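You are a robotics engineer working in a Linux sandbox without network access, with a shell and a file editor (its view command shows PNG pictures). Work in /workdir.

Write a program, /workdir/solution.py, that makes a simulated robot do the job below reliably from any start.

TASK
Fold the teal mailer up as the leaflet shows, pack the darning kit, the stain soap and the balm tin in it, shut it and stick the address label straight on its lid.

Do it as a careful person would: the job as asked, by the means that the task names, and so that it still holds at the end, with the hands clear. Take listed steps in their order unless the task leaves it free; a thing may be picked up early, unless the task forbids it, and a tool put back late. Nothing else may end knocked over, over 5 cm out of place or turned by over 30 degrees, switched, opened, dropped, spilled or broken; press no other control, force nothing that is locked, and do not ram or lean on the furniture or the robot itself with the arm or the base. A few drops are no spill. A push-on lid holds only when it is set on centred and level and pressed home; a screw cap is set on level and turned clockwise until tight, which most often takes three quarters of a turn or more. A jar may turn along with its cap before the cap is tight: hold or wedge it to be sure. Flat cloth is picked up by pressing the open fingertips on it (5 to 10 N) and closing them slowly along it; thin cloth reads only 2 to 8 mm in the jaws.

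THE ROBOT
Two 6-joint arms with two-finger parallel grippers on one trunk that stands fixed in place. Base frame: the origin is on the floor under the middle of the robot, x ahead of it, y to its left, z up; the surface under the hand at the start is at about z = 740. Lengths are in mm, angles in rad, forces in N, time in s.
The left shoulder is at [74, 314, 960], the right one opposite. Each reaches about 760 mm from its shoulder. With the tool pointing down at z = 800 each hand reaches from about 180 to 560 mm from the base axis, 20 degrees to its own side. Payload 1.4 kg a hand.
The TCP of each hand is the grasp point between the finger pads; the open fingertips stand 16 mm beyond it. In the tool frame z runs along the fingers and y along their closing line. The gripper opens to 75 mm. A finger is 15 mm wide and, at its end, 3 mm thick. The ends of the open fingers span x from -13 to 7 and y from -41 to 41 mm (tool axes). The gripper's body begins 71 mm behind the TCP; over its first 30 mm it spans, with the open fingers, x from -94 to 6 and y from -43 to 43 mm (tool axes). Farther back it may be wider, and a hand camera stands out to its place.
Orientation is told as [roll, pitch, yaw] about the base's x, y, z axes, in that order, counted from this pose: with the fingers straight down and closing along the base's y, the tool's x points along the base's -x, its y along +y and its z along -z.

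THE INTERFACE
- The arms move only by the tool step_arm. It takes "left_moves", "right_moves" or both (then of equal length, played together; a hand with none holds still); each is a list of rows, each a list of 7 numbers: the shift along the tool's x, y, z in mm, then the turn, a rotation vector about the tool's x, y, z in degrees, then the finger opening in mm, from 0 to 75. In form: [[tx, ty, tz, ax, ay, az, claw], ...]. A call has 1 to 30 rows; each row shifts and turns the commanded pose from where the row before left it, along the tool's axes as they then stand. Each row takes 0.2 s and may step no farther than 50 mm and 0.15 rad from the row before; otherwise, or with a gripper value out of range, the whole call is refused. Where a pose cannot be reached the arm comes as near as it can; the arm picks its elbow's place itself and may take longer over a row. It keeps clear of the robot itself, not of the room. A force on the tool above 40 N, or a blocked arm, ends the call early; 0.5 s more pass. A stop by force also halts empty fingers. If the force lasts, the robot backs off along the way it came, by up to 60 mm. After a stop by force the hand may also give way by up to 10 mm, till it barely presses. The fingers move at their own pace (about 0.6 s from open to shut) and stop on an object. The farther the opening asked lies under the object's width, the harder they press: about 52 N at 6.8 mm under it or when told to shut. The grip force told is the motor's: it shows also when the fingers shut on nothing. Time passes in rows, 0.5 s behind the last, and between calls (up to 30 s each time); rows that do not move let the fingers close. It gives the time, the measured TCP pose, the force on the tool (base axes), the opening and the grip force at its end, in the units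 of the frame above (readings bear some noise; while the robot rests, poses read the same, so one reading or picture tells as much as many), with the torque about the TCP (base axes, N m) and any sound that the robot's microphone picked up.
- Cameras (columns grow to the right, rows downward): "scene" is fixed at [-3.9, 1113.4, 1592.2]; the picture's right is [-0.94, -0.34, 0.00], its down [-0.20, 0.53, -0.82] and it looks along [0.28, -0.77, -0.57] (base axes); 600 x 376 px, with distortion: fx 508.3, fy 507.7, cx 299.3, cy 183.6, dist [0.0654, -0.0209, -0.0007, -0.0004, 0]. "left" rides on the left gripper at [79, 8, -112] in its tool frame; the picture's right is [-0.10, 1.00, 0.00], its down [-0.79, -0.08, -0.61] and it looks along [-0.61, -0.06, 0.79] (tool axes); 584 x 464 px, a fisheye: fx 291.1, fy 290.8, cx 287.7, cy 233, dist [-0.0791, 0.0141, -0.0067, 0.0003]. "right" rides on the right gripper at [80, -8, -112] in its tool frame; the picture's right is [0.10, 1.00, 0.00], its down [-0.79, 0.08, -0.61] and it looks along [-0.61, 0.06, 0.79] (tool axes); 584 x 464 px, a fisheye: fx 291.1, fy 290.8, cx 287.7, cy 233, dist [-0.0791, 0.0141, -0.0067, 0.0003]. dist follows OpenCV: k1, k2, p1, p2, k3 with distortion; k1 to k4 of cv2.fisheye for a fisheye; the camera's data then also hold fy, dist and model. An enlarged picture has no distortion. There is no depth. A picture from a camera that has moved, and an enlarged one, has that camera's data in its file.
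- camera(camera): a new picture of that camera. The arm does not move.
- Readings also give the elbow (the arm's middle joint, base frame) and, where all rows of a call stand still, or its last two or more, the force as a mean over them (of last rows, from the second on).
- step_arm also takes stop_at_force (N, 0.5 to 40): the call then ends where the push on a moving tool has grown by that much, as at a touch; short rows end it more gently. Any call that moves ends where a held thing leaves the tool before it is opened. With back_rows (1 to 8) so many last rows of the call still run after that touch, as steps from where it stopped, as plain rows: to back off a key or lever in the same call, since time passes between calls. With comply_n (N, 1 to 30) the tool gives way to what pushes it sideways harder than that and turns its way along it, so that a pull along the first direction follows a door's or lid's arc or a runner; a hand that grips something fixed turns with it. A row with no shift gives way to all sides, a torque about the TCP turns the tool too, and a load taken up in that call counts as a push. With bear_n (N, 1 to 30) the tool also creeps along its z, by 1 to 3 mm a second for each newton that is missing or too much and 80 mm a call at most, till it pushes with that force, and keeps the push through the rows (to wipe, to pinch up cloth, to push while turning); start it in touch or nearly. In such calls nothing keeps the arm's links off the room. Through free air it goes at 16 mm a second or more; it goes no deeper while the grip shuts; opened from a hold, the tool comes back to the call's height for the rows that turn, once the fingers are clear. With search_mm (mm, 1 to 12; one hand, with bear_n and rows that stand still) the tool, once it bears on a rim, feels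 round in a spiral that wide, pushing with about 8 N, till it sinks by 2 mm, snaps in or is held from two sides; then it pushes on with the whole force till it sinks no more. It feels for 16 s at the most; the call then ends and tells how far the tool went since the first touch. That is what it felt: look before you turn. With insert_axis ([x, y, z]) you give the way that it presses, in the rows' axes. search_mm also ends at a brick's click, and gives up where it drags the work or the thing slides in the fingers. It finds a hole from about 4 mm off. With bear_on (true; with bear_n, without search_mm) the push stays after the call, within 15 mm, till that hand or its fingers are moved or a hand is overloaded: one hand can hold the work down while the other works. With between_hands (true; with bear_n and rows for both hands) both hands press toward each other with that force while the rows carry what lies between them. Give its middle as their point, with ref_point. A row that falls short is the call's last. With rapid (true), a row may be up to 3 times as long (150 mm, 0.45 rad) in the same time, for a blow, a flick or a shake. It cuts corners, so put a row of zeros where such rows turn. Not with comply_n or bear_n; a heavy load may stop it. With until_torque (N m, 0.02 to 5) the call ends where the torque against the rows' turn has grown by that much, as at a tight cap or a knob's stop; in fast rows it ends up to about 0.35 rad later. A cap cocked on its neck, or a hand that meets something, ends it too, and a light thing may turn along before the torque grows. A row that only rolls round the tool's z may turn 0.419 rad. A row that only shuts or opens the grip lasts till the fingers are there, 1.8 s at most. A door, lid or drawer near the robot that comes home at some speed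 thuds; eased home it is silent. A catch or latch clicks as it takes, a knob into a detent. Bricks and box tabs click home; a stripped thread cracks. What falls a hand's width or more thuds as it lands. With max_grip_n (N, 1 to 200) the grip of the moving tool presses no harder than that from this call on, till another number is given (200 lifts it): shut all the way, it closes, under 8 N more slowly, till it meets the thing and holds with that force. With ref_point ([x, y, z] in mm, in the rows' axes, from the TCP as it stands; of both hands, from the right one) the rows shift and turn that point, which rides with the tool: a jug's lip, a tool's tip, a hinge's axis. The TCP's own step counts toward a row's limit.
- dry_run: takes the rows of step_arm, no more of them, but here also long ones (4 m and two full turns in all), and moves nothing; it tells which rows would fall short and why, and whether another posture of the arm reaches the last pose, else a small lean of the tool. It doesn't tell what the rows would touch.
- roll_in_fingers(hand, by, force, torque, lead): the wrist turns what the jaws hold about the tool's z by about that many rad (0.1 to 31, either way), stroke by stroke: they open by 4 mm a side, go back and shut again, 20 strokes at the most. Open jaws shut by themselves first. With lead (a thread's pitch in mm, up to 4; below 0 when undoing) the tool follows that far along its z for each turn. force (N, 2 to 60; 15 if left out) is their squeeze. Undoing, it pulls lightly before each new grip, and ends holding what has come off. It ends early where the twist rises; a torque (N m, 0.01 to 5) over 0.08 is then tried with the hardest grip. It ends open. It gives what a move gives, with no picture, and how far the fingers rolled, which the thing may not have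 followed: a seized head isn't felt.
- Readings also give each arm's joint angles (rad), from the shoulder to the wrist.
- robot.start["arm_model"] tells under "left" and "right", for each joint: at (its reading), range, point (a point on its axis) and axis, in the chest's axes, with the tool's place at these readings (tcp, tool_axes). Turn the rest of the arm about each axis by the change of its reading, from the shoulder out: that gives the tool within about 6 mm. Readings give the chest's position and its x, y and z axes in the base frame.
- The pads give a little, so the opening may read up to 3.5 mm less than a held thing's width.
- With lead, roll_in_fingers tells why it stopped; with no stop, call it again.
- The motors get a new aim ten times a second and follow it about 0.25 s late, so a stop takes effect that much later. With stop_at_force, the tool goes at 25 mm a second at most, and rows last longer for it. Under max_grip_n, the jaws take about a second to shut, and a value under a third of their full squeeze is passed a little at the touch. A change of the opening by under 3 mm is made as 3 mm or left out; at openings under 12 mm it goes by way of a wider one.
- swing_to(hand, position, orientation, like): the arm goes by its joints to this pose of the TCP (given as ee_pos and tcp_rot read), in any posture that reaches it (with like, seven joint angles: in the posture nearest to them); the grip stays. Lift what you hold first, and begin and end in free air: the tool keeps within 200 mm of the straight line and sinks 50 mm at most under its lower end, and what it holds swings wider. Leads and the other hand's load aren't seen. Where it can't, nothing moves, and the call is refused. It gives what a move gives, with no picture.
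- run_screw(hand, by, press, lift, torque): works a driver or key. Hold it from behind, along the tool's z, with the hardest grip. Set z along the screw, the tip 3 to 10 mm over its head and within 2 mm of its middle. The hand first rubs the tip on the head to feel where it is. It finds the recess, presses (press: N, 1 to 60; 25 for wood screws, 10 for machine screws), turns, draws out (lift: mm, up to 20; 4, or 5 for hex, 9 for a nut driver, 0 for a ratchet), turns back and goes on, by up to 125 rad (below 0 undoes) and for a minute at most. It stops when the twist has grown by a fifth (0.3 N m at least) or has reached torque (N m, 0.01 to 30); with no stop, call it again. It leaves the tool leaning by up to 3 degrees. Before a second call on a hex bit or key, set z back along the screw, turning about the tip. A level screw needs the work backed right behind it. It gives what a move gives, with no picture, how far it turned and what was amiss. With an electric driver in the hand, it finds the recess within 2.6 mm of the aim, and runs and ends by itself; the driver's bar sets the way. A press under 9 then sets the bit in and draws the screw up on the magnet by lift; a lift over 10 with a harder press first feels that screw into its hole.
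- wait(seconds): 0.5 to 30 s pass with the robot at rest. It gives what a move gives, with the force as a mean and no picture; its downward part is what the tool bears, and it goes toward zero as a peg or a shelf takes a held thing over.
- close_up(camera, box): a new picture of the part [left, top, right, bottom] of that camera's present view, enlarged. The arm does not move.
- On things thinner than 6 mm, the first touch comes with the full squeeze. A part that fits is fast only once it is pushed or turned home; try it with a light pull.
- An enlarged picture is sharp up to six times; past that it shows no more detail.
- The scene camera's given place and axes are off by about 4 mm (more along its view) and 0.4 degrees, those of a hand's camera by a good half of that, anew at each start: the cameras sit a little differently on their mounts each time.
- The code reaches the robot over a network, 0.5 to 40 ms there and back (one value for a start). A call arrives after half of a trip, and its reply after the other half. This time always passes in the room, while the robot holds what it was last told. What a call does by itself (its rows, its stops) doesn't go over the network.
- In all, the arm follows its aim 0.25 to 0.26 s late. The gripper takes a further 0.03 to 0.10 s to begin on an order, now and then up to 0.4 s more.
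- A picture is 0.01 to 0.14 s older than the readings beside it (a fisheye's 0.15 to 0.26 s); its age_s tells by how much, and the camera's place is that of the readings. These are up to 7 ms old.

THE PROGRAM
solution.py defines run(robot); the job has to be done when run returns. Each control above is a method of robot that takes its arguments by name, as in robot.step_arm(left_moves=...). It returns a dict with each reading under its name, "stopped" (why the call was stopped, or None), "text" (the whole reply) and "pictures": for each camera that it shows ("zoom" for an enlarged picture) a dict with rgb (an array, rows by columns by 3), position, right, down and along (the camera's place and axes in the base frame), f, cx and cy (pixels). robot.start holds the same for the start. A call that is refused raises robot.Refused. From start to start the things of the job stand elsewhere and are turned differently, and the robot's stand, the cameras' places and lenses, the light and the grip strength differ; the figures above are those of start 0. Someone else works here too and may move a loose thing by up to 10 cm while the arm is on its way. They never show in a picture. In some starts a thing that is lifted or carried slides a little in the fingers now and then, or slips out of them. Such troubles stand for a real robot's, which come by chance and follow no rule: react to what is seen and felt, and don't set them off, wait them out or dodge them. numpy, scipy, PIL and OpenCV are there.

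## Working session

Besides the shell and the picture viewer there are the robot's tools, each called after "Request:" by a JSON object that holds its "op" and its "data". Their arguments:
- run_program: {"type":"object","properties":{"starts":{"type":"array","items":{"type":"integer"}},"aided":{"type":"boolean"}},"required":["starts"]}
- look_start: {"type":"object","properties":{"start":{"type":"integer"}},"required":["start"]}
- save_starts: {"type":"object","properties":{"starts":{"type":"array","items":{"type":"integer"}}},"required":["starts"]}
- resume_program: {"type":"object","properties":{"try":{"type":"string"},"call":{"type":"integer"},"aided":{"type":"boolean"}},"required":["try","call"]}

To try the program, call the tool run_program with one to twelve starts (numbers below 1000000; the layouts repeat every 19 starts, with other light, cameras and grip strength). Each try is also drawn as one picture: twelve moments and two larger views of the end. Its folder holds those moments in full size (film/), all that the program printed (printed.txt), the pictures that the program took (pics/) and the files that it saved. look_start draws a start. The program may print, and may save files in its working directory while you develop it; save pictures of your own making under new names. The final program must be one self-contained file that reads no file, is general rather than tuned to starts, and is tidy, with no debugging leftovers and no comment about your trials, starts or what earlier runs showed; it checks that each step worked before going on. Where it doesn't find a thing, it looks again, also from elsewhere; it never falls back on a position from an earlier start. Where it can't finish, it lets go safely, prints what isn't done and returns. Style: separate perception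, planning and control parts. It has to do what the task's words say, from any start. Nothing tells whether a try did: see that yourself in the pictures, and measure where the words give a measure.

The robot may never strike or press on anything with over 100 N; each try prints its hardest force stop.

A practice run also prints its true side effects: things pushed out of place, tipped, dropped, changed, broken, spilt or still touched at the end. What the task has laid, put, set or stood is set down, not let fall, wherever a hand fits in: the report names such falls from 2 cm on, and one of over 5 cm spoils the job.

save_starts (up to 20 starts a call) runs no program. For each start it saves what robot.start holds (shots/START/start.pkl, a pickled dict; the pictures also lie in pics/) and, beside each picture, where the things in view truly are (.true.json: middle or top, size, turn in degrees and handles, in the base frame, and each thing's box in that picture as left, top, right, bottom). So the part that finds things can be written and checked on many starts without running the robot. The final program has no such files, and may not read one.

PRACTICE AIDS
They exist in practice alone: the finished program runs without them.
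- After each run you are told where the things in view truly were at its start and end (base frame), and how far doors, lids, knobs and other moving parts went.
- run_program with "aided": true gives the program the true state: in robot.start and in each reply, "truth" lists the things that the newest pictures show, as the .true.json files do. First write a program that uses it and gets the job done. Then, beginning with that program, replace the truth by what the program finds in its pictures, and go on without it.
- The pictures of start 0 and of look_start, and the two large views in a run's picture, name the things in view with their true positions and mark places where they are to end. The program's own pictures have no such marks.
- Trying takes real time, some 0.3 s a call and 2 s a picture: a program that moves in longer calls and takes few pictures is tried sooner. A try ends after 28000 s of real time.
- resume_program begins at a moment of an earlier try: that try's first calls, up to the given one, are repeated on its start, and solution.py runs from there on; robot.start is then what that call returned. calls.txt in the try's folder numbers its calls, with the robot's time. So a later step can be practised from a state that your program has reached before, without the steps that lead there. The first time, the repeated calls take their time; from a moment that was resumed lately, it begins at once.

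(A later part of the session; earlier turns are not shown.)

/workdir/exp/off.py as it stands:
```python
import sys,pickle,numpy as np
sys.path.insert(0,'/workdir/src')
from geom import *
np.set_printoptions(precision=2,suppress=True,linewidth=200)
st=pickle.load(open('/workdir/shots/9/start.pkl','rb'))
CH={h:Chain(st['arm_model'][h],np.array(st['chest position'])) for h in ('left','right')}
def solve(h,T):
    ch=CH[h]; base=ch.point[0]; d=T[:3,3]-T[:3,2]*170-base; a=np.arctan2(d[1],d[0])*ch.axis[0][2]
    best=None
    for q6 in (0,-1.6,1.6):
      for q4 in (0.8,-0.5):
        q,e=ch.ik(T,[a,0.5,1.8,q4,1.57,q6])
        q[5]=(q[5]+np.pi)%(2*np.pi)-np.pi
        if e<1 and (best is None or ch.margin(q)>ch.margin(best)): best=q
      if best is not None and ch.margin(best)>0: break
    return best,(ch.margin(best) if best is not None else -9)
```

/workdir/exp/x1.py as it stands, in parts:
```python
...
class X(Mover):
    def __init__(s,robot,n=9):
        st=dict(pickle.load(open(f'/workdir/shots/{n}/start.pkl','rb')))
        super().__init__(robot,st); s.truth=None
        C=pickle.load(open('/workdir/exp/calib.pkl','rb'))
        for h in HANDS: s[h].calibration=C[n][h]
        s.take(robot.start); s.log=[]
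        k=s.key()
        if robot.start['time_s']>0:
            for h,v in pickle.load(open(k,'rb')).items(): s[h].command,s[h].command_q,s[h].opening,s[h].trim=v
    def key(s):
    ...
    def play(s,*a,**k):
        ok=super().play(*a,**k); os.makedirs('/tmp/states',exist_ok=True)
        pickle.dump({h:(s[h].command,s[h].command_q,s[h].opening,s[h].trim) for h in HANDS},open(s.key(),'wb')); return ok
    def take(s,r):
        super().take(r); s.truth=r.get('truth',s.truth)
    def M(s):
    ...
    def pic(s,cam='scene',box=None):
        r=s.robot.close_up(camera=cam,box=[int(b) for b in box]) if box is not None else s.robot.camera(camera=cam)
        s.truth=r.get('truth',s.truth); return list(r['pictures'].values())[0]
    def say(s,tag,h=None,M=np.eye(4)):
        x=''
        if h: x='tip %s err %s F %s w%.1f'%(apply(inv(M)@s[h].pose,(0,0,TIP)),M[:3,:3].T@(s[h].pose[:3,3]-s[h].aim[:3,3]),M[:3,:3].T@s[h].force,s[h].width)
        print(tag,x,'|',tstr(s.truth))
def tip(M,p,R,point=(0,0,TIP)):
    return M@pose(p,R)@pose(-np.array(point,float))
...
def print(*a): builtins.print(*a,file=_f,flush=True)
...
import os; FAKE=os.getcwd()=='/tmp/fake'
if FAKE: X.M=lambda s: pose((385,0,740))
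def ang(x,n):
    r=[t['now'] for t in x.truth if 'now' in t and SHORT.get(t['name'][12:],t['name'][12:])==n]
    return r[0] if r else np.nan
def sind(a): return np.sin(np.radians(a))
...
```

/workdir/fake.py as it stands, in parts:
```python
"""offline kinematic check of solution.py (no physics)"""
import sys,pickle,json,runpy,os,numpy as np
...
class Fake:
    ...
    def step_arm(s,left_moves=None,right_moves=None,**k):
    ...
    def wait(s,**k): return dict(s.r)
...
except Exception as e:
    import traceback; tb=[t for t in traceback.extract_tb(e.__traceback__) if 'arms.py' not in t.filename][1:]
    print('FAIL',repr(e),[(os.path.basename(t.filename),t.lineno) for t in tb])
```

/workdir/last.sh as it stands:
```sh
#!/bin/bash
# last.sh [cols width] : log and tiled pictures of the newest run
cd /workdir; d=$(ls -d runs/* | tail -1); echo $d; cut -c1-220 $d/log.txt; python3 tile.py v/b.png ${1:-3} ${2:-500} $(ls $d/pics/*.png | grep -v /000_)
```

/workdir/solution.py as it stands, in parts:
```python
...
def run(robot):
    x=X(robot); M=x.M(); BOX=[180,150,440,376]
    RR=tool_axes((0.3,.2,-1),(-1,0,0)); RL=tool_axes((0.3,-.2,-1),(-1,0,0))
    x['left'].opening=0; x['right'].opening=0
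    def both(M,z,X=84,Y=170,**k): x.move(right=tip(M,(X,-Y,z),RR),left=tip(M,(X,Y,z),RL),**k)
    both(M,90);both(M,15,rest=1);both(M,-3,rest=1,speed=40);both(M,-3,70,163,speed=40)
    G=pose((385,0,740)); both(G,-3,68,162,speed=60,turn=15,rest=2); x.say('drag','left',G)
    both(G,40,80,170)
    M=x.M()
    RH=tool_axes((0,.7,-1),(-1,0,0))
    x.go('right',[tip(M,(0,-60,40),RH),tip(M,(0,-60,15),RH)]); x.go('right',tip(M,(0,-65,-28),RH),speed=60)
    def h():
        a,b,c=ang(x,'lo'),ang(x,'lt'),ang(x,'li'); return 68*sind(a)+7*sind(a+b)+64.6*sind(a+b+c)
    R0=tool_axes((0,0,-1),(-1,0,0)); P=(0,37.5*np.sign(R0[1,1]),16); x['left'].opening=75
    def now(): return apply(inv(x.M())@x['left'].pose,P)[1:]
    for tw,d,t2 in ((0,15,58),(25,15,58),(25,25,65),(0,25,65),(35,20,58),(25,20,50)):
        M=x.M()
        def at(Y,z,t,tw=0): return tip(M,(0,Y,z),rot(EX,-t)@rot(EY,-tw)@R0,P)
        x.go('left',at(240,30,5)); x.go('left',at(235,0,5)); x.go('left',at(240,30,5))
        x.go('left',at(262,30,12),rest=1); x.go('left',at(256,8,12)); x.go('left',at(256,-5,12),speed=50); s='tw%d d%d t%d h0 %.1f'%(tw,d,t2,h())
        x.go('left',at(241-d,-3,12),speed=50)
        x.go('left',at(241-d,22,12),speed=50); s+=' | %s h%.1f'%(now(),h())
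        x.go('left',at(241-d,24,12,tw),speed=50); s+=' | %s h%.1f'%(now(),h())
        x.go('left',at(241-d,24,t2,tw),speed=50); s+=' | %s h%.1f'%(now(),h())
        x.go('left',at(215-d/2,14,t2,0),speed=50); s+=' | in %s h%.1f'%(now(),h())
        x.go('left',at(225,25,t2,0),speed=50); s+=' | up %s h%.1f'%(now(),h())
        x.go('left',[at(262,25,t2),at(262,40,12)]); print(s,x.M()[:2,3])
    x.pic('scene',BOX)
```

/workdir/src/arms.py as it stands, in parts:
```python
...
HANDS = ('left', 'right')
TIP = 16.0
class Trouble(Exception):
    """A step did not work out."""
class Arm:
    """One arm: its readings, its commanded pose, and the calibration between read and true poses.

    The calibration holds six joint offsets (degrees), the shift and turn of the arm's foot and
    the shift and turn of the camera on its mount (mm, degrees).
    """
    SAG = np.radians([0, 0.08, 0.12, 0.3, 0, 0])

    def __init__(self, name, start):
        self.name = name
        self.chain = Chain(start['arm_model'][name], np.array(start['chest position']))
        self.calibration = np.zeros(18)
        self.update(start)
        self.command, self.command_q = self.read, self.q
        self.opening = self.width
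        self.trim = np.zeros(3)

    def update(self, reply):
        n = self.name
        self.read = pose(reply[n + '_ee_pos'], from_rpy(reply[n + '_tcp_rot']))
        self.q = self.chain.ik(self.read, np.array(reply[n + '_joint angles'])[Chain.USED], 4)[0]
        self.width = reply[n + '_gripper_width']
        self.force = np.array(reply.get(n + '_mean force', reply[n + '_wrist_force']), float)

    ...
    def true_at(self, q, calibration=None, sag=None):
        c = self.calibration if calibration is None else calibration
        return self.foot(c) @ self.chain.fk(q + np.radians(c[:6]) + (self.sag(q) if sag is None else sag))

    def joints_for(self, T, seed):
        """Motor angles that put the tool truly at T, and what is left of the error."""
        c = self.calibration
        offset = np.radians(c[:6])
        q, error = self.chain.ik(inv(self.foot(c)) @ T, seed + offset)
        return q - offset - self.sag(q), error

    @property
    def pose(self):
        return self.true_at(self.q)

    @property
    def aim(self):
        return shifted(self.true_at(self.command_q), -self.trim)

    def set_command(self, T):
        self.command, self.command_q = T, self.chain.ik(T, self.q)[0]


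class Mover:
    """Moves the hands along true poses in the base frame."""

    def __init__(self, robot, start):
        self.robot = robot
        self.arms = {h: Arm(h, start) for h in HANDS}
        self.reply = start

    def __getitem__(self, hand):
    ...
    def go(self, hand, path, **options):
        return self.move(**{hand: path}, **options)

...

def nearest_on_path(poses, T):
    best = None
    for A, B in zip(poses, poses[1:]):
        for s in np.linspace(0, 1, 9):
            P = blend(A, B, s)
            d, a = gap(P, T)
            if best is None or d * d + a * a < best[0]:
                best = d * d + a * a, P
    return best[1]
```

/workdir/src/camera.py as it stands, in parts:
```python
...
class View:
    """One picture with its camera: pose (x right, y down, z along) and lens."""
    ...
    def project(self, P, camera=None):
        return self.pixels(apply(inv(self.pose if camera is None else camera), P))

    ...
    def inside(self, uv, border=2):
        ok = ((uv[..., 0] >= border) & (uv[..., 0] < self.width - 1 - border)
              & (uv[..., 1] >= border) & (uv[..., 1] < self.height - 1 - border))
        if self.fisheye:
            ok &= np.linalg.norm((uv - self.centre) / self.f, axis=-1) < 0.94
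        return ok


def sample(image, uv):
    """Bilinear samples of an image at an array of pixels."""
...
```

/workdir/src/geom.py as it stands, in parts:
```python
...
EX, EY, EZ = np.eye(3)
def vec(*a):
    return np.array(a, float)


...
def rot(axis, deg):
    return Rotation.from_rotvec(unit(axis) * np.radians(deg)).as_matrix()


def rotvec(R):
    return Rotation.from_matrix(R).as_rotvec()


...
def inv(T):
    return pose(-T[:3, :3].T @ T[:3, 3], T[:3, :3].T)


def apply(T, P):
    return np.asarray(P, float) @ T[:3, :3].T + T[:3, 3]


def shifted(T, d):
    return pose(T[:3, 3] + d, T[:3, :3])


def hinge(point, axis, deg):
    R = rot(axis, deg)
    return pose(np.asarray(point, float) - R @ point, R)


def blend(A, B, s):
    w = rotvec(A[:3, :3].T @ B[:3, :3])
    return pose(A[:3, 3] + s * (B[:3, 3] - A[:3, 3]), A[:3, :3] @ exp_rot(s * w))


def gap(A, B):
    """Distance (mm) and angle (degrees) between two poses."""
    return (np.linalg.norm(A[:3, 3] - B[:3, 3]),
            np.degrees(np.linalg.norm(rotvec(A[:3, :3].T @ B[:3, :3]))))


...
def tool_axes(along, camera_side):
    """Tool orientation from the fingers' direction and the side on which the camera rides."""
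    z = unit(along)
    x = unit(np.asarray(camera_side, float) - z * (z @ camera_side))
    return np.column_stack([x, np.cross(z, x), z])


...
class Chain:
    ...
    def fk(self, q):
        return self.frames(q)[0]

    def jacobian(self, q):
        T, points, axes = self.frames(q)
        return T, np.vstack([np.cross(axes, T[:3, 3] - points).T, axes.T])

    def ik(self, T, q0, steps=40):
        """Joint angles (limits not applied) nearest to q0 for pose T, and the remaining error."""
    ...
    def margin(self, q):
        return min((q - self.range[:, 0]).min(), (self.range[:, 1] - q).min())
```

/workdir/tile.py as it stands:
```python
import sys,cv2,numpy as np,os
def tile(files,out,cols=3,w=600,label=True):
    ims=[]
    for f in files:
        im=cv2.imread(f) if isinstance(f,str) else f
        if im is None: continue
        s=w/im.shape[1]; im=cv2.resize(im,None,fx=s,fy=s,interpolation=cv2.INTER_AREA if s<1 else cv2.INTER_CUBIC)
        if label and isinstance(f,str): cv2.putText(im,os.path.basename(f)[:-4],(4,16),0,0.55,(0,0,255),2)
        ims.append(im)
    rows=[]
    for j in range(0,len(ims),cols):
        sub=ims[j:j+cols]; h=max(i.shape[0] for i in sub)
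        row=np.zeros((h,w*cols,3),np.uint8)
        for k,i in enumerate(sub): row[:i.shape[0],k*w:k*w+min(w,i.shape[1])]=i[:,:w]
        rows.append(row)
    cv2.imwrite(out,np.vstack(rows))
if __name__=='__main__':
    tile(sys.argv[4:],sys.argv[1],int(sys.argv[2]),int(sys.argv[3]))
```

```bash
cd /workdir && python3 - <<'EOF'
s=open('solution.py').read()
i=s.index("    R0=tool_axes((0,0,-1),(-1,0,0))")
s=s[:i]+'''    def now(): return apply(inv(x.M())@x['left'].pose,P)[1:]
    def flatten():
        M=x.M(); R=tool_axes((0,0,-1),(-1,-1,0)); x['left'].opening=0
        x.go('left',tip(M,(0,235,30),R),rest=1); x.go('left',tip(M,(0,235,-3),R)); x.go('left',tip(M,(0,240,30),R))
    R0=tool_axes((0,0,-1),(-1,0,0)); P=(-6,37.5*np.sign(R0[1,1]),16)
    for yaw,tw,d,t2 in ((10,30,20,50),(10,30,20,58),(20,30,20,50),(10,40,15,50),(10,20,20,50)):
        flatten(); M=x.M(); x['left'].opening=75
        def at(Y,z,t,tw=0,yaw=yaw): return tip(M,(6,Y,z),rot(EZ,-yaw)@rot(EX,-t)@rot(EY,-tw)@R0,P)
        x.go('left',at(262,30,12),rest=1); x.go('left',at(256,8,12)); x.go('left',at(256,-5,12),speed=50); s='y%d tw%d d%d t%d h0 %.1f'%(yaw,tw,d,t2,h())
        x.go('left',at(241-d,-3,12),speed=50)
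        x.go('left',at(241-d,20,12),speed=50); s+=' | %s h%.1f'%(now(),h())
        x.go('left',at(241-d,20,12,tw),speed=50); s+=' | %s h%.1f'%(now(),h())
        x.go('left',at(241-d,20,t2,tw),speed=50); s+=' | %s h%.1f'%(now(),h())
        x.go('left',at(215,14,t2,0,0),speed=50); s+=' | in %s h%.1f'%(now(),h())
        x.go('left',[at(262,25,t2),at(262,40,12)]); print(s,x.M()[:2,3])
    R0=tool_axes((0,0,-1),(0,-1,0))
    for t,yaw,d,op in ((6,8,20,40),(6,8,15,40),(10,8,20,40),(6,15,25,30),(2,8,20,40)):
        flatten(); M=x.M(); x['left'].opening=op
        yA=(op/2+1.5)*np.sign((R0.T@vec(1,0,0))[1]); P=(7,yA,16)
        def at(Y,z,t,tw=0,yaw=yaw): return tip(M,(6,Y,z+13*sind(min(t,10))),rot(EZ,-yaw)@rot(EX,-t)@rot(EY,-tw)@R0,P)
        x.go('left',at(262,30,t,4),rest=1); x.go('left',at(256,8,t,0)); x.go('left',at(256,-5,t,0),speed=50); s='two t%d y%d d%d op%d h0 %.1f'%(t,yaw,d,op,h())
        x.go('left',at(241-d,-3,t,0),speed=50)
        x.go('left',at(241-d,20,t,20),speed=50); s+=' | %s h%.1f'%(now(),h())
        x.go('left',at(241-d+3,20,t,20,-8),speed=50); s+=' | %s h%.1f'%(now(),h())
        x.go('left',at(241-d+10,22,35,20,-4),speed=50); s+=' | %s h%.1f'%(now(),h())
        x.go('left',at(228,14,35,0,0),speed=50); s+=' | in %s h%.1f'%(now(),h())
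        x.go('left',[at(262,25,35),at(262,40,12)]); print(s,x.M()[:2,3])
'''
open('solution.py','w').write(s)
EOF
python3 fake.py
```

```text
ok 128 calls 167 s
```

Request:
{"op": "run_program", "data": {"starts": [9], "aided": true}}

```text
start 9: the program ran to its end; ended at 173 s after 128 calls; force stops 1, the hardest at 40 N; side effects: care parcel is still touched; picture: runs/019_start9/film.png
truly, at the start (base frame, mm): teal mailer middle [436.0, 37.0, 741.0], turned -104.0 degrees; darning kit middle [434.0, 381.0, 748.0], turned -53.0 degrees; teal mailer inside top [440.0, 36.0, 743.0], turned -104.0 degrees; stain soap middle [655.0, 276.0, 748.0], turned -172.0 degrees; balm tin middle [629.0, 367.0, 748.0], turned 85.0 degrees; address label middle [432.0, -355.0, 815.0], turned -90.0 degrees; teal mailer left front ear middle [373.0, 185.0, 741.0], turned to -0.0 degrees (shut 90.0, open 0.0); label feeder middle [470.0, -354.0, 777.0], turned -90.0 degrees; teal mailer left wall top middle [478.0, 207.0, 741.0], turned to 0.0 degrees (shut 90.0, open 0.0); teal mailer left inner wall middle [486.0, 243.0, 741.0], turned to 0.0 degrees (shut 90.0, open 0.0); teal mailer left outer wall middle [469.0, 171.0, 741.0], turned to 0.0 degrees (shut 90.0, open 0.0); teal mailer front wall middle [341.0, 60.0, 741.0], turned to 0.0 degrees (shut 90.0, open 0.0); teal mailer right inner wall middle [385.0, -168.0, 741.0], turned to 0.0 degrees (shut 90.0, open 0.0); teal mailer left back ear middle [560.0, 139.0, 741.0], turned to 0.0 degrees (shut 90.0, open 0.0); teal mailer right wall top middle [394.0, -133.0, 741.0], turned to 0.0 degrees (shut 90.0, open 0.0); teal mailer right front ear middle [311.0, -65.0, 741.0], turned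 to -0.0 degrees (shut 90.0, open 0.0)
truly, at the end (base frame, mm): teal mailer middle [396.0, -19.0, 741.0], turned -89.0 degrees; darning kit middle [443.0, 374.0, 748.0], turned -58.0 degrees; teal mailer inside top [400.0, -19.0, 743.0], turned -89.0 degrees; stain soap middle [655.0, 276.0, 748.0], turned -172.0 degrees; balm tin middle [629.0, 367.0, 748.0], turned 85.0 degrees; address label middle [432.0, -355.0, 815.0], turned -90.0 degrees; teal mailer left inner wall middle [394.0, 193.0, 742.0], turned to 0.0 degrees (shut 90.0, open 0.0); teal mailer right outer wall middle [398.0, -156.0, 742.0], turned to 0.0 degrees (shut 90.0, open 0.0); teal mailer front wall middle [299.0, -20.0, 742.0], turned to 0.0 degrees (shut 90.0, open 0.0); teal mailer back wall middle [495.0, -18.0, 741.0], turned to -0.0 degrees (shut 90.0, open 0.0); teal mailer right front ear middle [301.0, -149.0, 742.0], turned to 0.0 degrees (shut 90.0, open 0.0); teal mailer left wall top middle [394.0, 156.0, 742.0], turned to -0.0 degrees (shut 90.0, open 0.0); teal mailer right wall top middle [399.0, -194.0, 742.0], turned to 0.0 degrees (shut 90.0, open 0.0); teal mailer right back ear middle [495.0, -146.0, 742.0], turned to 0.0 degrees (shut 90.0, open 0.0); teal mailer left outer wall middle [395.0, 119.0, 742.0], turned to 0.1 degrees (shut 90.0, open 0.0); teal mailer right inner wall middle [399.0, -231.0, 742.0], turned to 0.0 degrees (shut 90.0, open 0.0)
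truly, parts that move: teal mailer left front ear turns from 90 (shut) to 0 (open) degrees: -0 at the start, -0 to -0 on the way, 0 at the end; teal mailer left wall top turns from 90 (shut) to 0 (open) degrees: 0 at the start, -0.1 to 4 on the way, -0 at the end; teal mailer left inner wall turns from 90 (shut) to 0 (open) degrees: 0 at the start, 0 to 3.6 on the way, 0 at the end; teal mailer left outer wall turns from 90 (shut) to 0 (open) degrees: 0 at the start, 0 to 7.1 on the way, 0.1 at the end; teal mailer front wall turns from 90 (shut) to 0 (open) degrees: 0 at the start, 0 to 0 on the way, 0 at the end; teal mailer right inner wall turns from 90 (shut) to 0 (open) degrees: 0 at the start, 0 to 0 on the way, 0 at the end; teal mailer left back ear turns from 90 (shut) to 0 (open) degrees: 0 at the start, 0 to 0 on the way, 0 at the end; teal mailer right wall top turns from 90 (shut) to 0 (open) degrees: 0 at the start, 0 to 0 on the way, 0 at the end
```

```bash
cd /workdir && cat $(ls -d runs/* | tail -1)/log.txt
```

```text
drag tip [ 80.2 165.7   2.1] err [11.4  3.7  4.9] F [3.7 0.5 0.5] w0.0 | [392.0, 8.0, 742.0] -1 t0 
y10 tw30 d20 t50 h0 0.0 | [239.8  15.3] h15.1 | [239.4  16.6] h15.5 | [228.5  17.1] h25.4 | in [222.9  11.5] h24.2 [389.  12.]
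y10 tw30 d20 t58 h0 -0.0 | [239.1  15.2] h14.8 | [238.7  16.4] h15.0 | [224.3  17.9] h25.7 | in [220.4  12.3] h22.8 [390.  13.]
y20 tw30 d20 t50 h0 -0.0 | [239.9  14.3] h13.9 | [239.4  14.7] h14.1 | [239.1  11.3] h9.7 | in [222.7  10.4] h23.1 [390.  13.]
y10 tw40 d15 t50 h0 -0.0 | [240.2  15.4] h15.1 | [239.7  16.9] h15.3 | [233.1  17.4] h22.6 | in [224.1  10.7] h23.1 [391.  13.]
y10 tw20 d20 t50 h0 -0.0 | [239.   14.8] h14.3 | [238.4  16.4] h15.7 | [235.4  13.3] h15.5 | in [226.8   9.5] h20.1 [391.  14.]
two t6 y8 d20 op40 h0 -0.0 | [238.8  16.2] h0.5 | [251.   17.3] h0.4 | [253.9  22.9] h10.6 | in [241.1  14.7] h15.1 [392.  13.]
two t6 y8 d15 op40 h0 -0.0 | [239.   16.6] h0.2 | [250.6  17.4] h0.0 | [255.6  22.7] h6.3 | in [232.2  18.7] h1.1 [393.  12.]
   STOP stopped in row 3 (left hand): the force on the tool passed its limit at 40 N (the readings are from after the stop); the commanded pose is now the measured one []
two t10 y8 d20 op40 h0 0.0 | [239.7  18.2] h0.0 | [251.5  18.4] h0.0 | [254.   23.1] h5.4 | in [237.9  14.3] h0.2 [394.  11.]
two t6 y15 d25 op30 h0 0.0 | [234.3  13.8] h0.0 | [245.   16.1] h0.0 | [252.1  20.8] h0.0 | in [254.8  14.7] h0.0 [394.  -8.]
two t2 y8 d20 op40 h0 0.0 | [260.2  15.3] h0.0 | [249.7  17.8] h0.0 | [254.3  23.2] h0.2 | in [247.   12.5] h0.2 [396. -19.]
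```

```bash
cd /workdir
grep -n "SEG" -A12 fit0.py | head -30; python3 - <<'EOF'
import sys; sys.path.insert(0,'exp')
from off import *
print(CH['left'].range, CH['left'].point, CH['left'].axis, CH['left'].at)
R0=tool_axes((0,0,-1),(-1,0,0))
for name,(X,Y),hd in (('outer',(200,150),0),('rear',(170,142),30)):
  for xm in (330,350,370,385,410):
    r=[]
    for t,tw,z in((12,0,0),(12,0,20),(12,30,20),(56,30,20),(56,0,14)):
        R=rot(EZ,hd-10)@rot(EX,-t)@rot(EY,-tw)@R0
        r.append(solve('left',pose((xm+X,Y,740+z),R)@pose((6,-37.5,-16)))[1])
    print(name,xm,np.array(r))
EOF
```

```text
6:SEG=[((-131,14),(-131,96),(-1,0)),((-129,104),(-127,130),(-1,0)),((-125,136),(-114.5,156),(-1,1)),((-110,159),(-73,159),(0,1)),
7-((-60,182),(-58,240),(-1,0)),((-16,243),(16,243),(0,1)),((60,182),(58,240),(1,0)),((110,159),(73,159),(0,1)),((125,136),(114.5,156),(1,1)),((129,112),(127.3,130),(1,0)),
8-((190,150),(225,150),(0,1)),((229.5,146),(246.5,96),(1,.3)),((260,87),(294,87),(0,1)),((316,64),(316,1),(1,0))]
9-def points(off=None):
10-    P=[];N=[];I=[]
11:    for k,(a,b,n) in enumerate(SEG):
12-        a=np.array(a,float);b=np.array(b,float);t=unit(b-a);m=vec(-t[1],t[0]);m*=np.sign(m@n)
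13-        c=max(3,int(np.linalg.norm(b-a)/4))
14-        for s in np.linspace(0,1,c):
15-            p=a+s*(b-a)
16-            if off is not None: p=p+m*(off[k,0]*(1-s)+off[k,1]*s)
17-            for sg in (1,-1): P.append((p[0],sg*p[1],0));N.append((m[0],sg*m[1],0));I.append((k,s))
18-    return np.array(P),np.array(N),np.array(I)
19-def tealness(rgb):
20-    f=rgb.astype(np.float32); return (0.5*(f[...,1]+f[...,2])-f[...,0])
21-def edges(v,F,cam,P,N,rng):
22-    facing=((cam[:3,3]-P)*N).sum(1)>0
23-    Q=P+np.outer(np.where(facing,0.5,3.0),EZ)
--
47:    off=np.zeros((len(SEG),2))
48-    D={}
49-    for name,c,yaw in (('007_start9',(436,37),-14),('007_start6',(407,39),-19)):
50-        D[name]=(pickle.load(open(f'runs/{name}/log.pkl','rb')),pose((*c,740),rot(EZ,yaw)))
51-    for rep in range(4):
52:        P,N,I=points(off); acc=[[] for _ in SEG]; out={}
53-        for name,(L,M) in D.items():
54-            out[name]=[]
55-            for e in L:
56-                v=View(e['pic']); cam,r,ok,Q,m,n=fit(v,inv(M)@v.pose,P,N)
57-                good=ok.sum()>120 and np.median(np.abs(r))<0.8
[[-2.58  3.02]
 [-1.54  2.06]
 [ 0.03  3.05]
 [-1.54  1.54]
 [ 0.03  3.11]
 [-2.06  2.06]] [[  60.1  299.9  919. ]
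 [  79.8  296.7  959.9]
 [  96.6  294.  1223.4]
 [ 345.6  254.3 1216.5]
 [ 383.3  248.3 1141.8]
 [ 343.7  254.4 1107.2]] [[ 0.    0.   -1.  ]
 [ 0.16  0.99  0.  ]
 [ 0.16  0.99  0.  ]
 [ 0.16  0.99  0.  ]
 [ 0.99 -0.16 -0.02]
 [ 0.02  0.    1.  ]] [0.16 0.06 1.77 1.32 1.57 0.16]
outer 330 [ 0.31  0.24  1.32  0.64 -9.  ]
outer 350 [-9.   -9.    1.27  0.64 -9.  ]
outer 370 [-9.   -9.    1.21  0.64 -9.  ]
outer 385 [-9.   -9.    1.16  0.64 -9.  ]
outer 410 [-9.   -9.    1.06  0.64 -9.  ]
rear 330 [0.69 0.64 1.27 0.66 0.67]
rear 350 [0.59 0.54 1.3  0.72 0.67]
rear 370 [0.44 0.38 1.25 0.78 0.67]
rear 385 [-9.   -9.    1.2   0.82  0.66]
rear 410 [-9.   -9.    1.12  0.9   0.66]
```

```bash
cd /workdir && cat > t.py <<'EOF'
import sys,pickle,cv2; sys.path.insert(0,'src')
from camera import *
out,_=pickle.load(open('exp/cal.pkl','rb')); O=out['007_start9']; L=pickle.load(open('runs/007_start9/log.pkl','rb'))
M=pose((436,37,740),rot(EZ,-14))
X,Y=np.meshgrid(np.arange(40,330,.25),np.arange(190,40,-.25)); P=np.stack([X,Y,X*0+2.5],-1)
best=[]
for o,e in zip(O,L):
    if not o['good']: continue
    v=View(e['pic']); cam=o['cam']; W=apply(M,P); uv=v.project(W,cam)
    if v.inside(uv).mean()>.99: best.append((np.linalg.norm(cam[:3,3]-apply(M,(170,130,0))),sample(v.rgb,uv)))
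best.sort(key=lambda b:b[0]); print([round(b[0]) for b in best])
im=best[0][1][...,::-1].copy()
f=im.astype(float); t=(f[...,0]+f[...,1])/2-f[...,2]; m=t>(np.percentile(t,15)+np.percentile(t,85))/2
for x in list(range(134,196,4))+list(range(224,252,4))+list(range(296,318,4)):
    c=m[:,int((x-40)*4)]; i=len(c)-1
    while i>0 and c[i]: i-=1
    print((x,190-i/4),end=' ')
for x in range(50,330,10): cv2.line(im,((x-40)*4,0),((x-40)*4,20 if x%50 else 600),(0,0,255))
for y in range(50,190,10): cv2.line(im,(0,(190-y)*4),(20 if y%50 else 1200,(190-y)*4),(0,0,255))
cv2.imwrite('v/a.png',im)
EOF
python3 t.py
```

```text
[285, 294, 322, 333, 335, 335, 339, 341, 352, 355, 356, 369, 376, 385, 385, 385, 397, 401, 405, 414, 416, 418, 422, 426, 432, 434, 446, 452, 452, 453, 464, 465, 475, 481, 487, 507, 511]
(134, 94.25) (138, 107.0) (142, 113.75) (146, 118.5) (150, 123.25) (154, 127.0) (158, 130.75) (162, 133.75) (166, 137.0) (170, 139.5) (174, 142.25) (178, 144.75) (182, 147.0) (186, 149.25) (190, 149.75) (194, 149.75) (224, 149.75) (228, 148.0) (232, 138.75) (236, 126.75) (240, 115.75) (244, 105.0) (248, 94.25) (296, 86.25) (300, 85.25) (304, 84.0) (308, 81.75) (312, 77.75) (316, 68.5) 
```

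View /workdir/v/a.png

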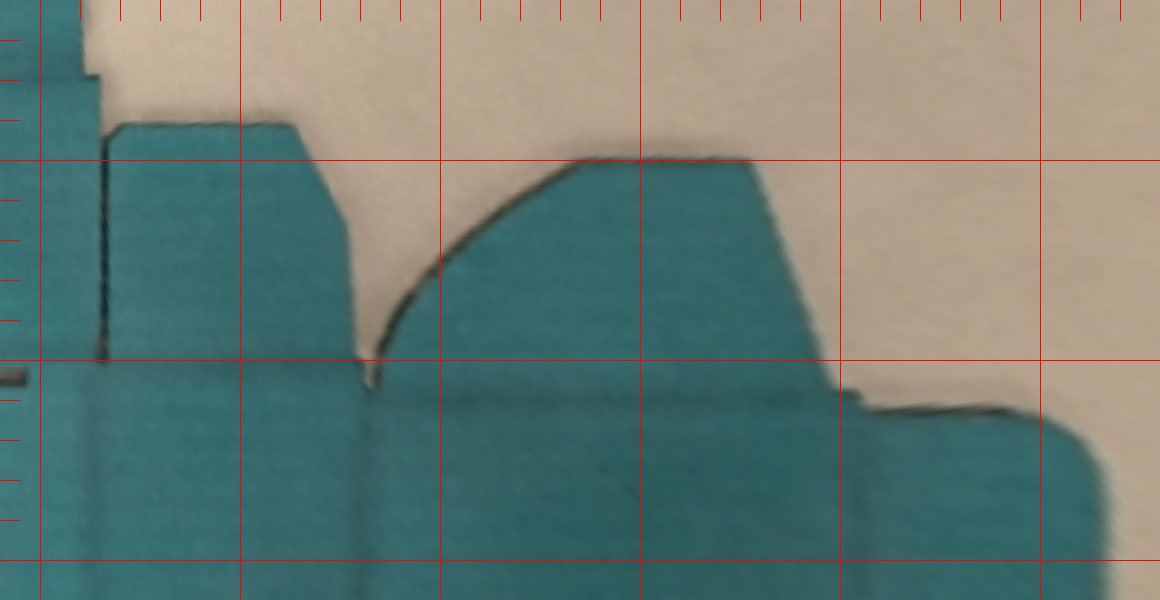

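```bash
cd /workdir
python3 - <<'EOF'
s=open('src/arms.py').read()
s=s.replace("""        self.opening = self.width
        self.trim = np.zeros(3)
""","""        self.opening = self.width
        self.push = np.zeros(3)
        self.aim = self.pose
""")
s=s.replace("""    @property
    def aim(self):
        return shifted(self.true_at(self.command_q), -self.trim)

    def set_command(self, T):
        self.command, self.command_q = T, self.chain.ik(T, self.q)[0]
""","""    def lead(self, q, push):
        \"\"\"How far the motors' aim has to lead for the fingertips to exert a force.\"\"\"
        T, J = self.chain.jacobian(q)
        return J.T @ np.r_[push, np.cross(TIP * T[:3, 2], push)] / 1000 / self.STIFFNESS

    def set_command(self, T):
        self.command, self.command_q = T, self.chain.ik(T, self.q)[0]
        self.push, self.aim = np.zeros(3), self.true_at(self.command_q)
""")
s=s.replace("""0.3, 0, 0])
""","""0.3, 0, 0])
    STIFFNESS = vec(80, 80, 80, 10, 10, 10)
""")
i=s.index("class Mover"); j=s.index("def nearest_on_path")
s=s[:i]+'''class Way:
    """A waypoint: the tool's true pose, and optionally the opening and the force it exerts."""

    def __init__(self, T=None, opening=None, push=None):
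        self.T, self.opening, self.push = T, opening, push

    def after(self, last):
        return Way(last.T if self.T is None else self.T, last.opening if self.opening is None else self.opening,
                   last.push if self.push is None else np.array(self.push, float))


class Mover:
    """Moves the hands along true poses in the base frame."""

    def __init__(self, robot, start):
        self.robot = robot
        self.arms = {h: Arm(h, start) for h in HANDS}
        self.reply = start

    def __getitem__(self, hand):
        return self.arms[hand]

    def take(self, reply):
        self.reply = reply
        for arm in self.arms.values():
            arm.update(reply)

    def steps(self, paths, speed, turn):
        """Rows of (motor angles, waypoint) through the waypoints, of which each hand has equally many."""
        rows = {h: [] for h in paths}
        at = {h: Way(self[h].aim, self[h].opening, self[h].push) for h in paths}
        q = {h: self[h].command_q for h in paths}
        for k in range(len(next(iter(paths.values())))):
            to = {h: (p[k] if isinstance(p[k], Way) else Way(p[k])).after(at[h]) for h, p in paths.items()}
            seconds = max(max(gap(at[h].T, to[h].T) / vec(speed, turn)) for h in paths)
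            seconds = max([seconds] + [np.linalg.norm(to[h].push - at[h].push) / 20 for h in paths]
                          + [abs(to[h].opening - at[h].opening) / 70 for h in paths])
            n = max(1, int(np.ceil(seconds * 5 - 0.01)))
            for h in paths:
                a, b = at[h], to[h]
                for s in np.arange(1, n + 1) / n:
                    way = Way(blend(a.T, b.T, s), a.opening + s * (b.opening - a.opening), a.push + s * (b.push - a.push))
                    q[h], error = self[h].joints_for(way.T, q[h])
                    if error > 1 or self[h].chain.margin(q[h]) < 0:
                        raise Trouble(f'the {h} hand cannot reach {np.round(way.T[:3, 3])} {np.round(q[h], 2)}')
                    rows[h].append((q[h] + self[h].lead(q[h], way.push), way))
            at = to
        return rows

    def play(self, rows, rest=0, **options):
        """Sends the rows; tells whether all of them ran."""
        rows = {h: r + r[-1:] * rest for h, r in rows.items()}
        for k in range(0, len(next(iter(rows.values()))), 30):
            part = {h: r[k:k + 30] for h, r in rows.items()}
            poses = {h: [self[h].command] + [self[h].chain.fk(q) for q, _ in r] for h, r in part.items()}
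            moves = {}
            for h, P in poses.items():
                steps = [inv(A) @ B for A, B in zip(P, P[1:])]
                moves[h + '_moves'] = [[*np.round(D[:3, 3], 4).tolist(),
                                        *np.round(np.degrees(rotvec(D[:3, :3])), 4).tolist(),
                                        round(float(way.opening), 1)] for D, (_, way) in zip(steps, part[h])]
            self.take(self.robot.step_arm(**moves, **options))
            if self.reply['stopped'] or 'out of reach' in self.reply['text']:
                print('   STOP', self.reply['stopped'], [l for l in self.reply['text'].split('\\n') if 'out of reach' in l])
                for h, P in poses.items():
                    self[h].set_command(nearest_on_path(P, self[h].read))
                return False
            for h, r in part.items():
                arm, (q, way) = self[h], r[-1]
                arm.command, arm.command_q = poses[h][-1], q
                arm.aim, arm.opening, arm.push = way.T, way.opening, way.push
        return True

    def move(self, speed=150, turn=36, rest=0, left=None, right=None, **options):
        """Straight lines through true poses, at speed (mm/s) and turn (degrees/s) at the most."""
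        paths = {h: p if isinstance(p, list) else [p] for h, p in (('left', left), ('right', right)) if p is not None}
        return self.play(self.steps(paths, speed, turn), rest, **options)

    def go(self, hand, path, **options):
        return self.move(**{hand: path}, **options)

    def swing(self, rest=0, **targets):
        """Joint-space move to motor angles."""
        n = 1
        for h, q in targets.items():
            q0 = self[h].command_q
            P = [self[h].chain.fk(q0 + (q - q0) * s) for s in np.linspace(0, 1, 11)]
            d, a = np.array([gap(A, B) for A, B in zip(P, P[1:])]).max(0) * 10
            n = max(n, int(max(d / 42, a / 7.8)) + 1)
        rows = {h: [self[h].command_q + (q - self[h].command_q) * (i + 1) / n for i in range(n)]
                for h, q in targets.items()}
        return self.play({h: [(q, Way(self[h].true_at(q), self[h].opening, np.zeros(3))) for q in qs]
                          for h, qs in rows.items()}, rest)


'''+s[j:]
open('src/arms.py','w').write(s)
s=open('exp/x1.py').read()
s=s.replace("s[h].opening,s[h].trim=v","s[h].opening,s[h].push,s[h].aim=v").replace("s[h].opening,s[h].trim)","s[h].opening,s[h].push,s[h].aim)")
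s=s.replace("s[h].calibration=C[n][h]","s[h].calibration=C[n][h]; s[h].aim=s[h].pose")
s=s.replace("""        ok=super().play(*a,**k);""","""        ok=super().play(*a,**k)
        for h,r in a[0].items(): s.log.append(dict(h=h,rows=[q for q,_ in r],rest=a[1],ok=ok,q=s[h].q,F=s.reply[h+'_wrist_force'],m=s.reply[h+'_moment']))
        pickle.dump(s.log,open('moves.pkl','wb'))
       """)
s+='''
def drag(x,G):
    M=x.M()
    RR=tool_axes((0.3,.2,-1),(-1,0,0)); RL=tool_axes((0.3,-.2,-1),(-1,0,0))
    def both(M,z,X=84,Y=170,**k): x.move(right=Way(tip(M,(X,-Y,z),RR),0),left=Way(tip(M,(X,Y,z),RL),0),**k)
    both(M,90);both(M,15,rest=1);both(M,-3,rest=1,speed=40);both(M,-3,70,163,speed=40)
    both(G,-3,62,162,speed=60,turn=15,rest=2); x.say('drag','left',G)
    both(G,50,90,170)
def side(h): return 1 if h=='left' else -1
def mir(h,R,p=None):
    S=np.diag([1.,side(h),1]); return S@R@S
def at(M,h,p,R,point=(0,0,TIP)):
    s=vec(1,side(h),1); return M@pose(s*p,mir(h,R))@pose(-s*point)
def scoop(x,h,E,say=lambda t:None,depth=20,inside=28,end_yaw=0):
    """E: frame at the edge, y outward (mirrored for the right hand)"""
    R0=tool_axes((0,0,-1),(-1,0,0)); P=(-6,37.5,16)
    def w(Y,z,t,tw=0,yaw=10): return at(E,h,(6,Y,z),rot(EZ,-yaw)@rot(EX,-t)@rot(EY,-tw)@R0,P)
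    x.go(h,Way(w(18,35,12),75),rest=1); x.go(h,w(13,8,12)); x.go(h,w(13,-5,12),speed=50)
    x.go(h,w(-depth,-3,12),speed=50); say('in')
    x.go(h,w(-depth,20,12),speed=50); say('lift')
    x.go(h,w(-depth,20,12,32),speed=50); say('twist')
    x.go(h,w(-depth,20,56,32),speed=50); say('tilt')
    x.go(h,w(-inside,12,58,0,end_yaw),speed=50); say('slide')
'''
open('exp/x1.py','w').write(s)
s=open('fake.py').read()
s=s.replace("'arms.py' not in t.filename","'arms.py' not in t.filename")
open('fake.py','w').write(s)
EOF
sed -i 's/pose((385,0,740))$/pose((360,0,740))/' exp/x1.py
cat > solution.py <<'EOF'
import sys; sys.path.insert(0,'/workdir/exp')
from x1 import *
BOX=[180,150,440,376]
def slot(M,phi,opening=20):
    L=M@hinge((64,0,1.5),EY,-phi)
    b=np.interp(phi,[0,50],[-25,30]); e=np.interp(phi,[0,50],[32,5])
    R=rot(EZ,-b)@rot(EX,e-90)@tool_axes((0,0,-1),(-1,0,0))
    return Way(L@pose((192,115,-32*np.tan(np.radians(e))),R)@pose((0,-opening/2,-16)),opening)
def run(robot):
    x=X(robot); drag(x,pose((358,0,740))); M=x.M()
    RH=tool_axes((.3,.45,-1),(0,-1,0))
    x.move(right=tip(M,(20,-20,50),RH),left=tip(M,(150,150,60),tool_axes((.1,-.2,-1),(-1,0,0))))
    x.go('right',[tip(M,(20,-20,12),RH),tip(M,(20,-20,2),RH),Way(push=(0,0,-16))],speed=70,rest=1); x.say('press','right',M)
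    x.pic('scene',BOX); M=x.M()
    scoop(x,'left',M@pose((169,139,0),rot(EZ,34)),lambda t:x.say(t,'left',M))
    x.pic('scene',BOX); M=x.M()
    x.go('left',slot(M,10,75),speed=80); x.say(10,'left',M)
    x.go('left',[slot(M,20,60),slot(M,30,40)],speed=80); x.say(30,'left',M)
    x.go('left',[slot(M,a) for a in (40,50,60)],speed=80); x.say(60,'left',M); x.say('','right',M)
    x.go('left',[slot(M,a) for a in (70,80,90)],speed=80); x.say(90,'left',M); x.pic('scene',BOX)
    x.go('left',[slot(M,a) for a in (80,70,60,50)],speed=80); x.say(50,'left',M)
    x.go('right',[Way(push=(0,0,0)),tip(M,(20,-20,30),RH)]); M=x.M()
    RH=tool_axes((.2,1,-.9),(-1,0,0))
    x.go('right',[tip(M,(0,-155,30),RH),tip(M,(0,-155,2),RH),Way(push=(0,0,-10))],speed=90,rest=1); x.say('press','right',M); M=x.M()
    last=60
    for w in (0,3,6,12,24,30):
        x.go('left',[slot(M,a) for a in range(last,151,10)],speed=120); f=ang(x,'B'); last=70
        if w: x.take(robot.wait(seconds=w))
        else: x.pic('scene',BOX)
        x.go('left',[slot(M,a) for a in range(140,89,-10)]+[slot(M,80,50),slot(M,72,75)],speed=120,rest=3); x.say('%d %.1f'%(w,f),'left',M)
        if w==0: x.pic('scene',BOX)
        x.go('left',slot(M,80))
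EOF
python3 fake.py
```

```text
FAIL Trouble('the left hand cannot reach [549. 100. 760.] [0.3 1.5 0.3 1.3 1.4 0.7]') [('solution.py', 15), ('x1.py', 72)]
```

```bash
cd /workdir && python3 - <<'EOF'
s=open('exp/x1.py').read()
i=s.index("    x.go(h,Way(w(18,35,12)")
s=s[:i]+'''    n=-side(h)*E[:3,1]*force
    x.go(h,Way(w(18,35,12),75),rest=1); x.go(h,w(13,8,12)); x.go(h,Way(w(13,-2,12),push=(0,0,-2)),speed=50)
    x.go(h,[w(-5,-2,12),Way(push=n-(0,0,1))],speed=50); say('in')
    x.go(h,Way(w(-5,19,12),push=n),speed=50); say('lift')
    x.go(h,w(-5,19,12,32),speed=50); say('twist')
    x.go(h,w(-6,19,56,32),speed=50); say('tilt')
    x.go(h,Way(w(-inside,10,58,0,end_yaw),push=n*.6),speed=50); say('slide')
'''
s=s.replace("depth=20,inside=28","force=5,inside=28").replace("pose((360,0,740))","pose((352,20,740))")
open('exp/x1.py','w').write(s)
s=open('solution.py').read()
s=s.replace("pose((358,0,740))","pose((350,20,740))").replace("x.go('left',slot(M,10,75),speed=80)","x.go('left',Way(slot(M,10,75).T,75,(0,0,0)),speed=80)")
open('solution.py','w').write(s)
EOF
python3 fake.py
```

```text
FAIL Trouble('the left hand cannot reach [517. 147. 826.] [ 0.   1.5  0.4  1.6  0.3 -0.8]') [('solution.py', 19)]
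```

```bash
cd /workdir && sed -i 's/b=np.interp(phi,\[0,50\],\[-25,30\]); e=np.interp(phi,\[0,50\],\[32,5\])/b=np.interp(phi,[0,30,100],[-25,-15,28]); e=np.interp(phi,[0,70],[32,8])/' solution.py && python3 fake.py
```

```text
FAIL Trouble('the left hand cannot reach [317. 148. 832.] [ 0.1  0.7  3.  -1.7  0.6 -1.2]') [('solution.py', 27)]
```

```bash
cd /workdir && python3 - <<'EOF'
s=open('solution.py').read()
s=s.replace("b=np.interp(phi,[0,30,100],[-25,-15,28]); e=np.interp(phi,[0,70],[32,8])","b=np.interp(phi,[0,30,90,150],[-25,-15,20,20]); e=np.interp(phi,[0,70,100,150],[32,10,0,-22])")
s=s.replace("-32*np.tan(np.radians(e))","-1.5-32*np.tan(np.radians(max(e,0)))").replace("opening=20","opening=35")
open('solution.py','w').write(s)
EOF
python3 fake.py
```

```text
FAIL Trouble('the left hand cannot reach [314. 154. 830.] [ 0.   0.3  2.6  0.2  0.4 -2.1]') [('solution.py', 27)]
```

```bash
cd /workdir && python3 - <<'EOF'
s=open('solution.py').read()
s=s.replace("@tool_axes((0,0,-1),(-1,0,0))\n    return","@tool_axes((0,0,-1),(-1,0,0))@rot(EZ,max(phi-100,0)*.9)\n    return")
open('solution.py','w').write(s)
EOF
python3 fake.py
```

```text
FAIL Trouble('the left hand cannot reach [348. 153. 852.] [ 0.   0.3  2.4  0.4  0.4 -2.1]') [('solution.py', 27)]
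```

```bash
cd /workdir && sed -i 's/rot(EZ,max(phi-100,0)\*.9)/rot(EZ,-max(phi-100,0)*.9)/' solution.py && python3 fake.py
```

```text
ok 46 calls 84 s
```

Request:
{"op": "run_program", "data": {"starts": [9], "aided": true}}

```text
start 9: the program ran to its end; ended at 165 s after 51 calls; force stops 0; side effects: care parcel right side is still touched; picture: runs/020_start9/film.png
truly, at the start (base frame, mm): teal mailer middle [436.0, 37.0, 741.0], turned -104.0 degrees; darning kit middle [434.0, 381.0, 748.0], turned -53.0 degrees; teal mailer inside top [440.0, 36.0, 743.0], turned -104.0 degrees; stain soap middle [655.0, 276.0, 748.0], turned -172.0 degrees; balm tin middle [629.0, 367.0, 748.0], turned 85.0 degrees; address label middle [432.0, -355.0, 815.0], turned -90.0 degrees; teal mailer left front ear middle [373.0, 185.0, 741.0], turned to -0.0 degrees (shut 90.0, open 0.0); label feeder middle [470.0, -354.0, 777.0], turned -90.0 degrees; teal mailer left wall top middle [478.0, 207.0, 741.0], turned to 0.0 degrees (shut 90.0, open 0.0); teal mailer left inner wall middle [486.0, 243.0, 741.0], turned to 0.0 degrees (shut 90.0, open 0.0); teal mailer left outer wall middle [469.0, 171.0, 741.0], turned to 0.0 degrees (shut 90.0, open 0.0); teal mailer front wall middle [341.0, 60.0, 741.0], turned to 0.0 degrees (shut 90.0, open 0.0); teal mailer right inner wall middle [385.0, -168.0, 741.0], turned to 0.0 degrees (shut 90.0, open 0.0); teal mailer left back ear middle [560.0, 139.0, 741.0], turned to 0.0 degrees (shut 90.0, open 0.0); teal mailer right wall top middle [394.0, -133.0, 741.0], turned to 0.0 degrees (shut 90.0, open 0.0); teal mailer right front ear middle [311.0, -65.0, 741.0], turned to -0.0 degrees (shut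 90.0, open 0.0)
truly, at the end (base frame, mm): teal mailer middle [349.0, 22.0, 742.0], turned -93.0 degrees; darning kit middle [434.0, 381.0, 748.0], turned -53.0 degrees; teal mailer inside top [353.0, 22.0, 743.0], turned -93.0 degrees; stain soap middle [655.0, 276.0, 748.0], turned -172.0 degrees; balm tin middle [629.0, 367.0, 748.0], turned 85.0 degrees; address label middle [432.0, -355.0, 815.0], turned -90.0 degrees; teal mailer right wall top middle [339.0, -153.0, 741.0], turned to 0.1 degrees (shut 90.0, open 0.0); teal mailer right outer wall middle [341.0, -115.0, 741.0], turned to -0.0 degrees (shut 90.0, open 0.0); teal mailer right inner wall middle [337.0, -189.0, 742.0], turned to -0.0 degrees (shut 90.0, open 0.0); teal mailer right front ear middle [245.0, -101.0, 741.0], turned to 0.0 degrees (shut 90.0, open 0.0); teal mailer right back ear middle [438.0, -112.0, 742.0], turned to 0.0 degrees (shut 90.0, open 0.0); teal mailer left back ear middle [453.0, 145.0, 742.0], turned to 0.0 degrees (shut 90.0, open 0.0); teal mailer left outer wall middle [357.0, 159.0, 742.0], turned to -0.0 degrees (shut 90.0, open 0.0); teal mailer left wall top middle [359.0, 196.0, 742.0], turned to 0.0 degrees (shut 90.0, open 0.0); teal mailer left inner wall middle [362.0, 233.0, 742.0], turned to -0.0 degrees (shut 90.0, open 0.0); teal mailer left lid wing middle [551.0, 128.0, 742.0], turned to -0.0 degrees (shut 90.0, open 0.0)
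truly, parts that move: teal mailer left front ear turns from 90 (shut) to 0 (open) degrees: -0 at the start, -0 to -0 on the way, -0 at the end; teal mailer left wall top turns from 90 (shut) to 0 (open) degrees: 0 at the start, 0 to 0.1 on the way, 0 at the end; teal mailer left inner wall turns from 90 (shut) to 0 (open) degrees: 0 at the start, 0 to 0 on the way, -0 at the end; teal mailer left outer wall turns from 90 (shut) to 0 (open) degrees: 0 at the start, 0 to 0 on the way, -0 at the end; teal mailer front wall turns from 90 (shut) to 0 (open) degrees: 0 at the start, 0 to 0 on the way, -0 at the end; teal mailer right inner wall turns from 90 (shut) to 0 (open) degrees: 0 at the start, 0 to 0 on the way, -0 at the end; teal mailer left back ear turns from 90 (shut) to 0 (open) degrees: 0 at the start, 0 to 0 on the way, 0 at the end; teal mailer right wall top turns from 90 (shut) to 0 (open) degrees: 0 at the start, 0 to 0.1 on the way, 0.1 at the end
```

```bash
cd /workdir && ./last.sh 5 320
```

```text
runs/020_start9
drag tip [ 74.8 160.8   2.4] err [12.2 -1.   5.2] F [ 3.4 -0.5  0.7] w0.0 | [352.0, 22.0, 742.0] 0 t0 
press tip [ 16.8 -24.9   0.8] err [-3.  -4.7 -1. ] F [-2.5 -1.  16.8] w0.0 | [346.0, 22.0, 741.0] 0 t0 
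in tip [196.5  93.3  11.6] err [ 9.6 -8.5  5.6] F [-5.9  2.5  1.8] w75.0 | [349.0, 22.0, 741.0] -3 t0 
lift tip [202.   81.6  32.4] err [ 14.7 -19.6   5.2] F [ 0.2 -0.1 -0.4] w74.9 | [349.0, 22.0, 741.0] -3 t0 lw=1.3
twist tip [211.4  71.4  44. ] err [ 22.9 -28.9  19.4] F [ 5.  -1.8 -1.1] w74.9 | [349.0, 22.0, 741.0] -3 t0 lw=1.3
tilt tip [189.   97.2  70.3] err [  6.5 -15.8  20.9] F [ 1.3 -0.3  2.8] w74.9 | [349.0, 22.0, 741.0] -3 t0 lw=1.3
slide tip [199.7  91.4  52.3] err [ 3.8 -7.7 10. ] F [-3.5 -0.8  1.6] w74.9 | [349.0, 22.0, 741.0] -3 t0 lw=1.3
10 tip [194.3  98.2  39. ] err [-0.2 -0.   2.1] F [-3.8 -1.4  1.3] w74.9 | [349.0, 22.0, 741.0] -3 t0 
30 tip [174.5 107.2  63.8] err [-1.  -0.4 -4.5] F [-1.6 -1.4  1.5] w40.1 | [349.0, 22.0, 741.0] -3 t0 
60 tip [121.5 110.4 110.3] err [-0.7 -0.6 -5.1] F [-1.9 -1.5 -0.5] w34.1 | [349.0, 22.0, 741.0] -3 t0 
 tip [ 16.2 -25.1   0.7] err [-1.8 -5.7 -1.1] F [-1.5 -0.9 17.9] w0.0 | [349.0, 22.0, 741.0] -3 t0 
90 tip [ 52.8 115.4 128. ] err [ 1.4  1.4 -1.2] F [ 1.9  1.5 -0.3] w34.1 | [349.0, 22.0, 741.0] -3 t0 
50 tip [140.9 109.2 104.7] err [-2.  -0.8  2.1] F [-1.   0.7  1.3] w34.1 | [349.0, 22.0, 741.0] -3 t0 
press tip [   0.7 -156.1    1. ] err [ 0.6 -0.9 -0.9] F [-0.8  0.3 10.8] w0.0 | [349.0, 22.0, 742.0] -3 t0 
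0 nan tip [ 75.  109.2 133.1] err [-0.9  0.2  2. ] F [0.3 0.4 0.6] w74.9 | [349.0, 22.0, 742.0] -3 t0 
3 nan tip [ 75.  109.1 132.9] err [-0.8  0.1  1.9] F [-1.1 -0.4  0.7] w75.0 | [349.0, 22.0, 742.0] -3 t0 
6 nan tip [ 75.3 109.  132.5] err [-0.6 -0.   1.4] F [-0.1  0.4  0.5] w74.6 | [349.0, 22.0, 742.0] -3 t0 
12 nan tip [ 76.4 109.4 132.7] err [0.5 0.4 1.7] F [-0.2  0.2  1.1] w74.9 | [349.0, 22.0, 742.0] -3 t0 
24 nan tip [ 75.1 109.2 129.7] err [-0.8  0.2 -1.4] F [ 0.4 -0.2 -0. ] w74.6 | [349.0, 22.0, 742.0] -3 t0 
30 nan tip [ 75.4 108.2 132.5] err [-0.5 -0.8  1.4] F [1.3 0.9 0.2] w75.0 | [349.0, 22.0, 742.0] -3 t0 
```

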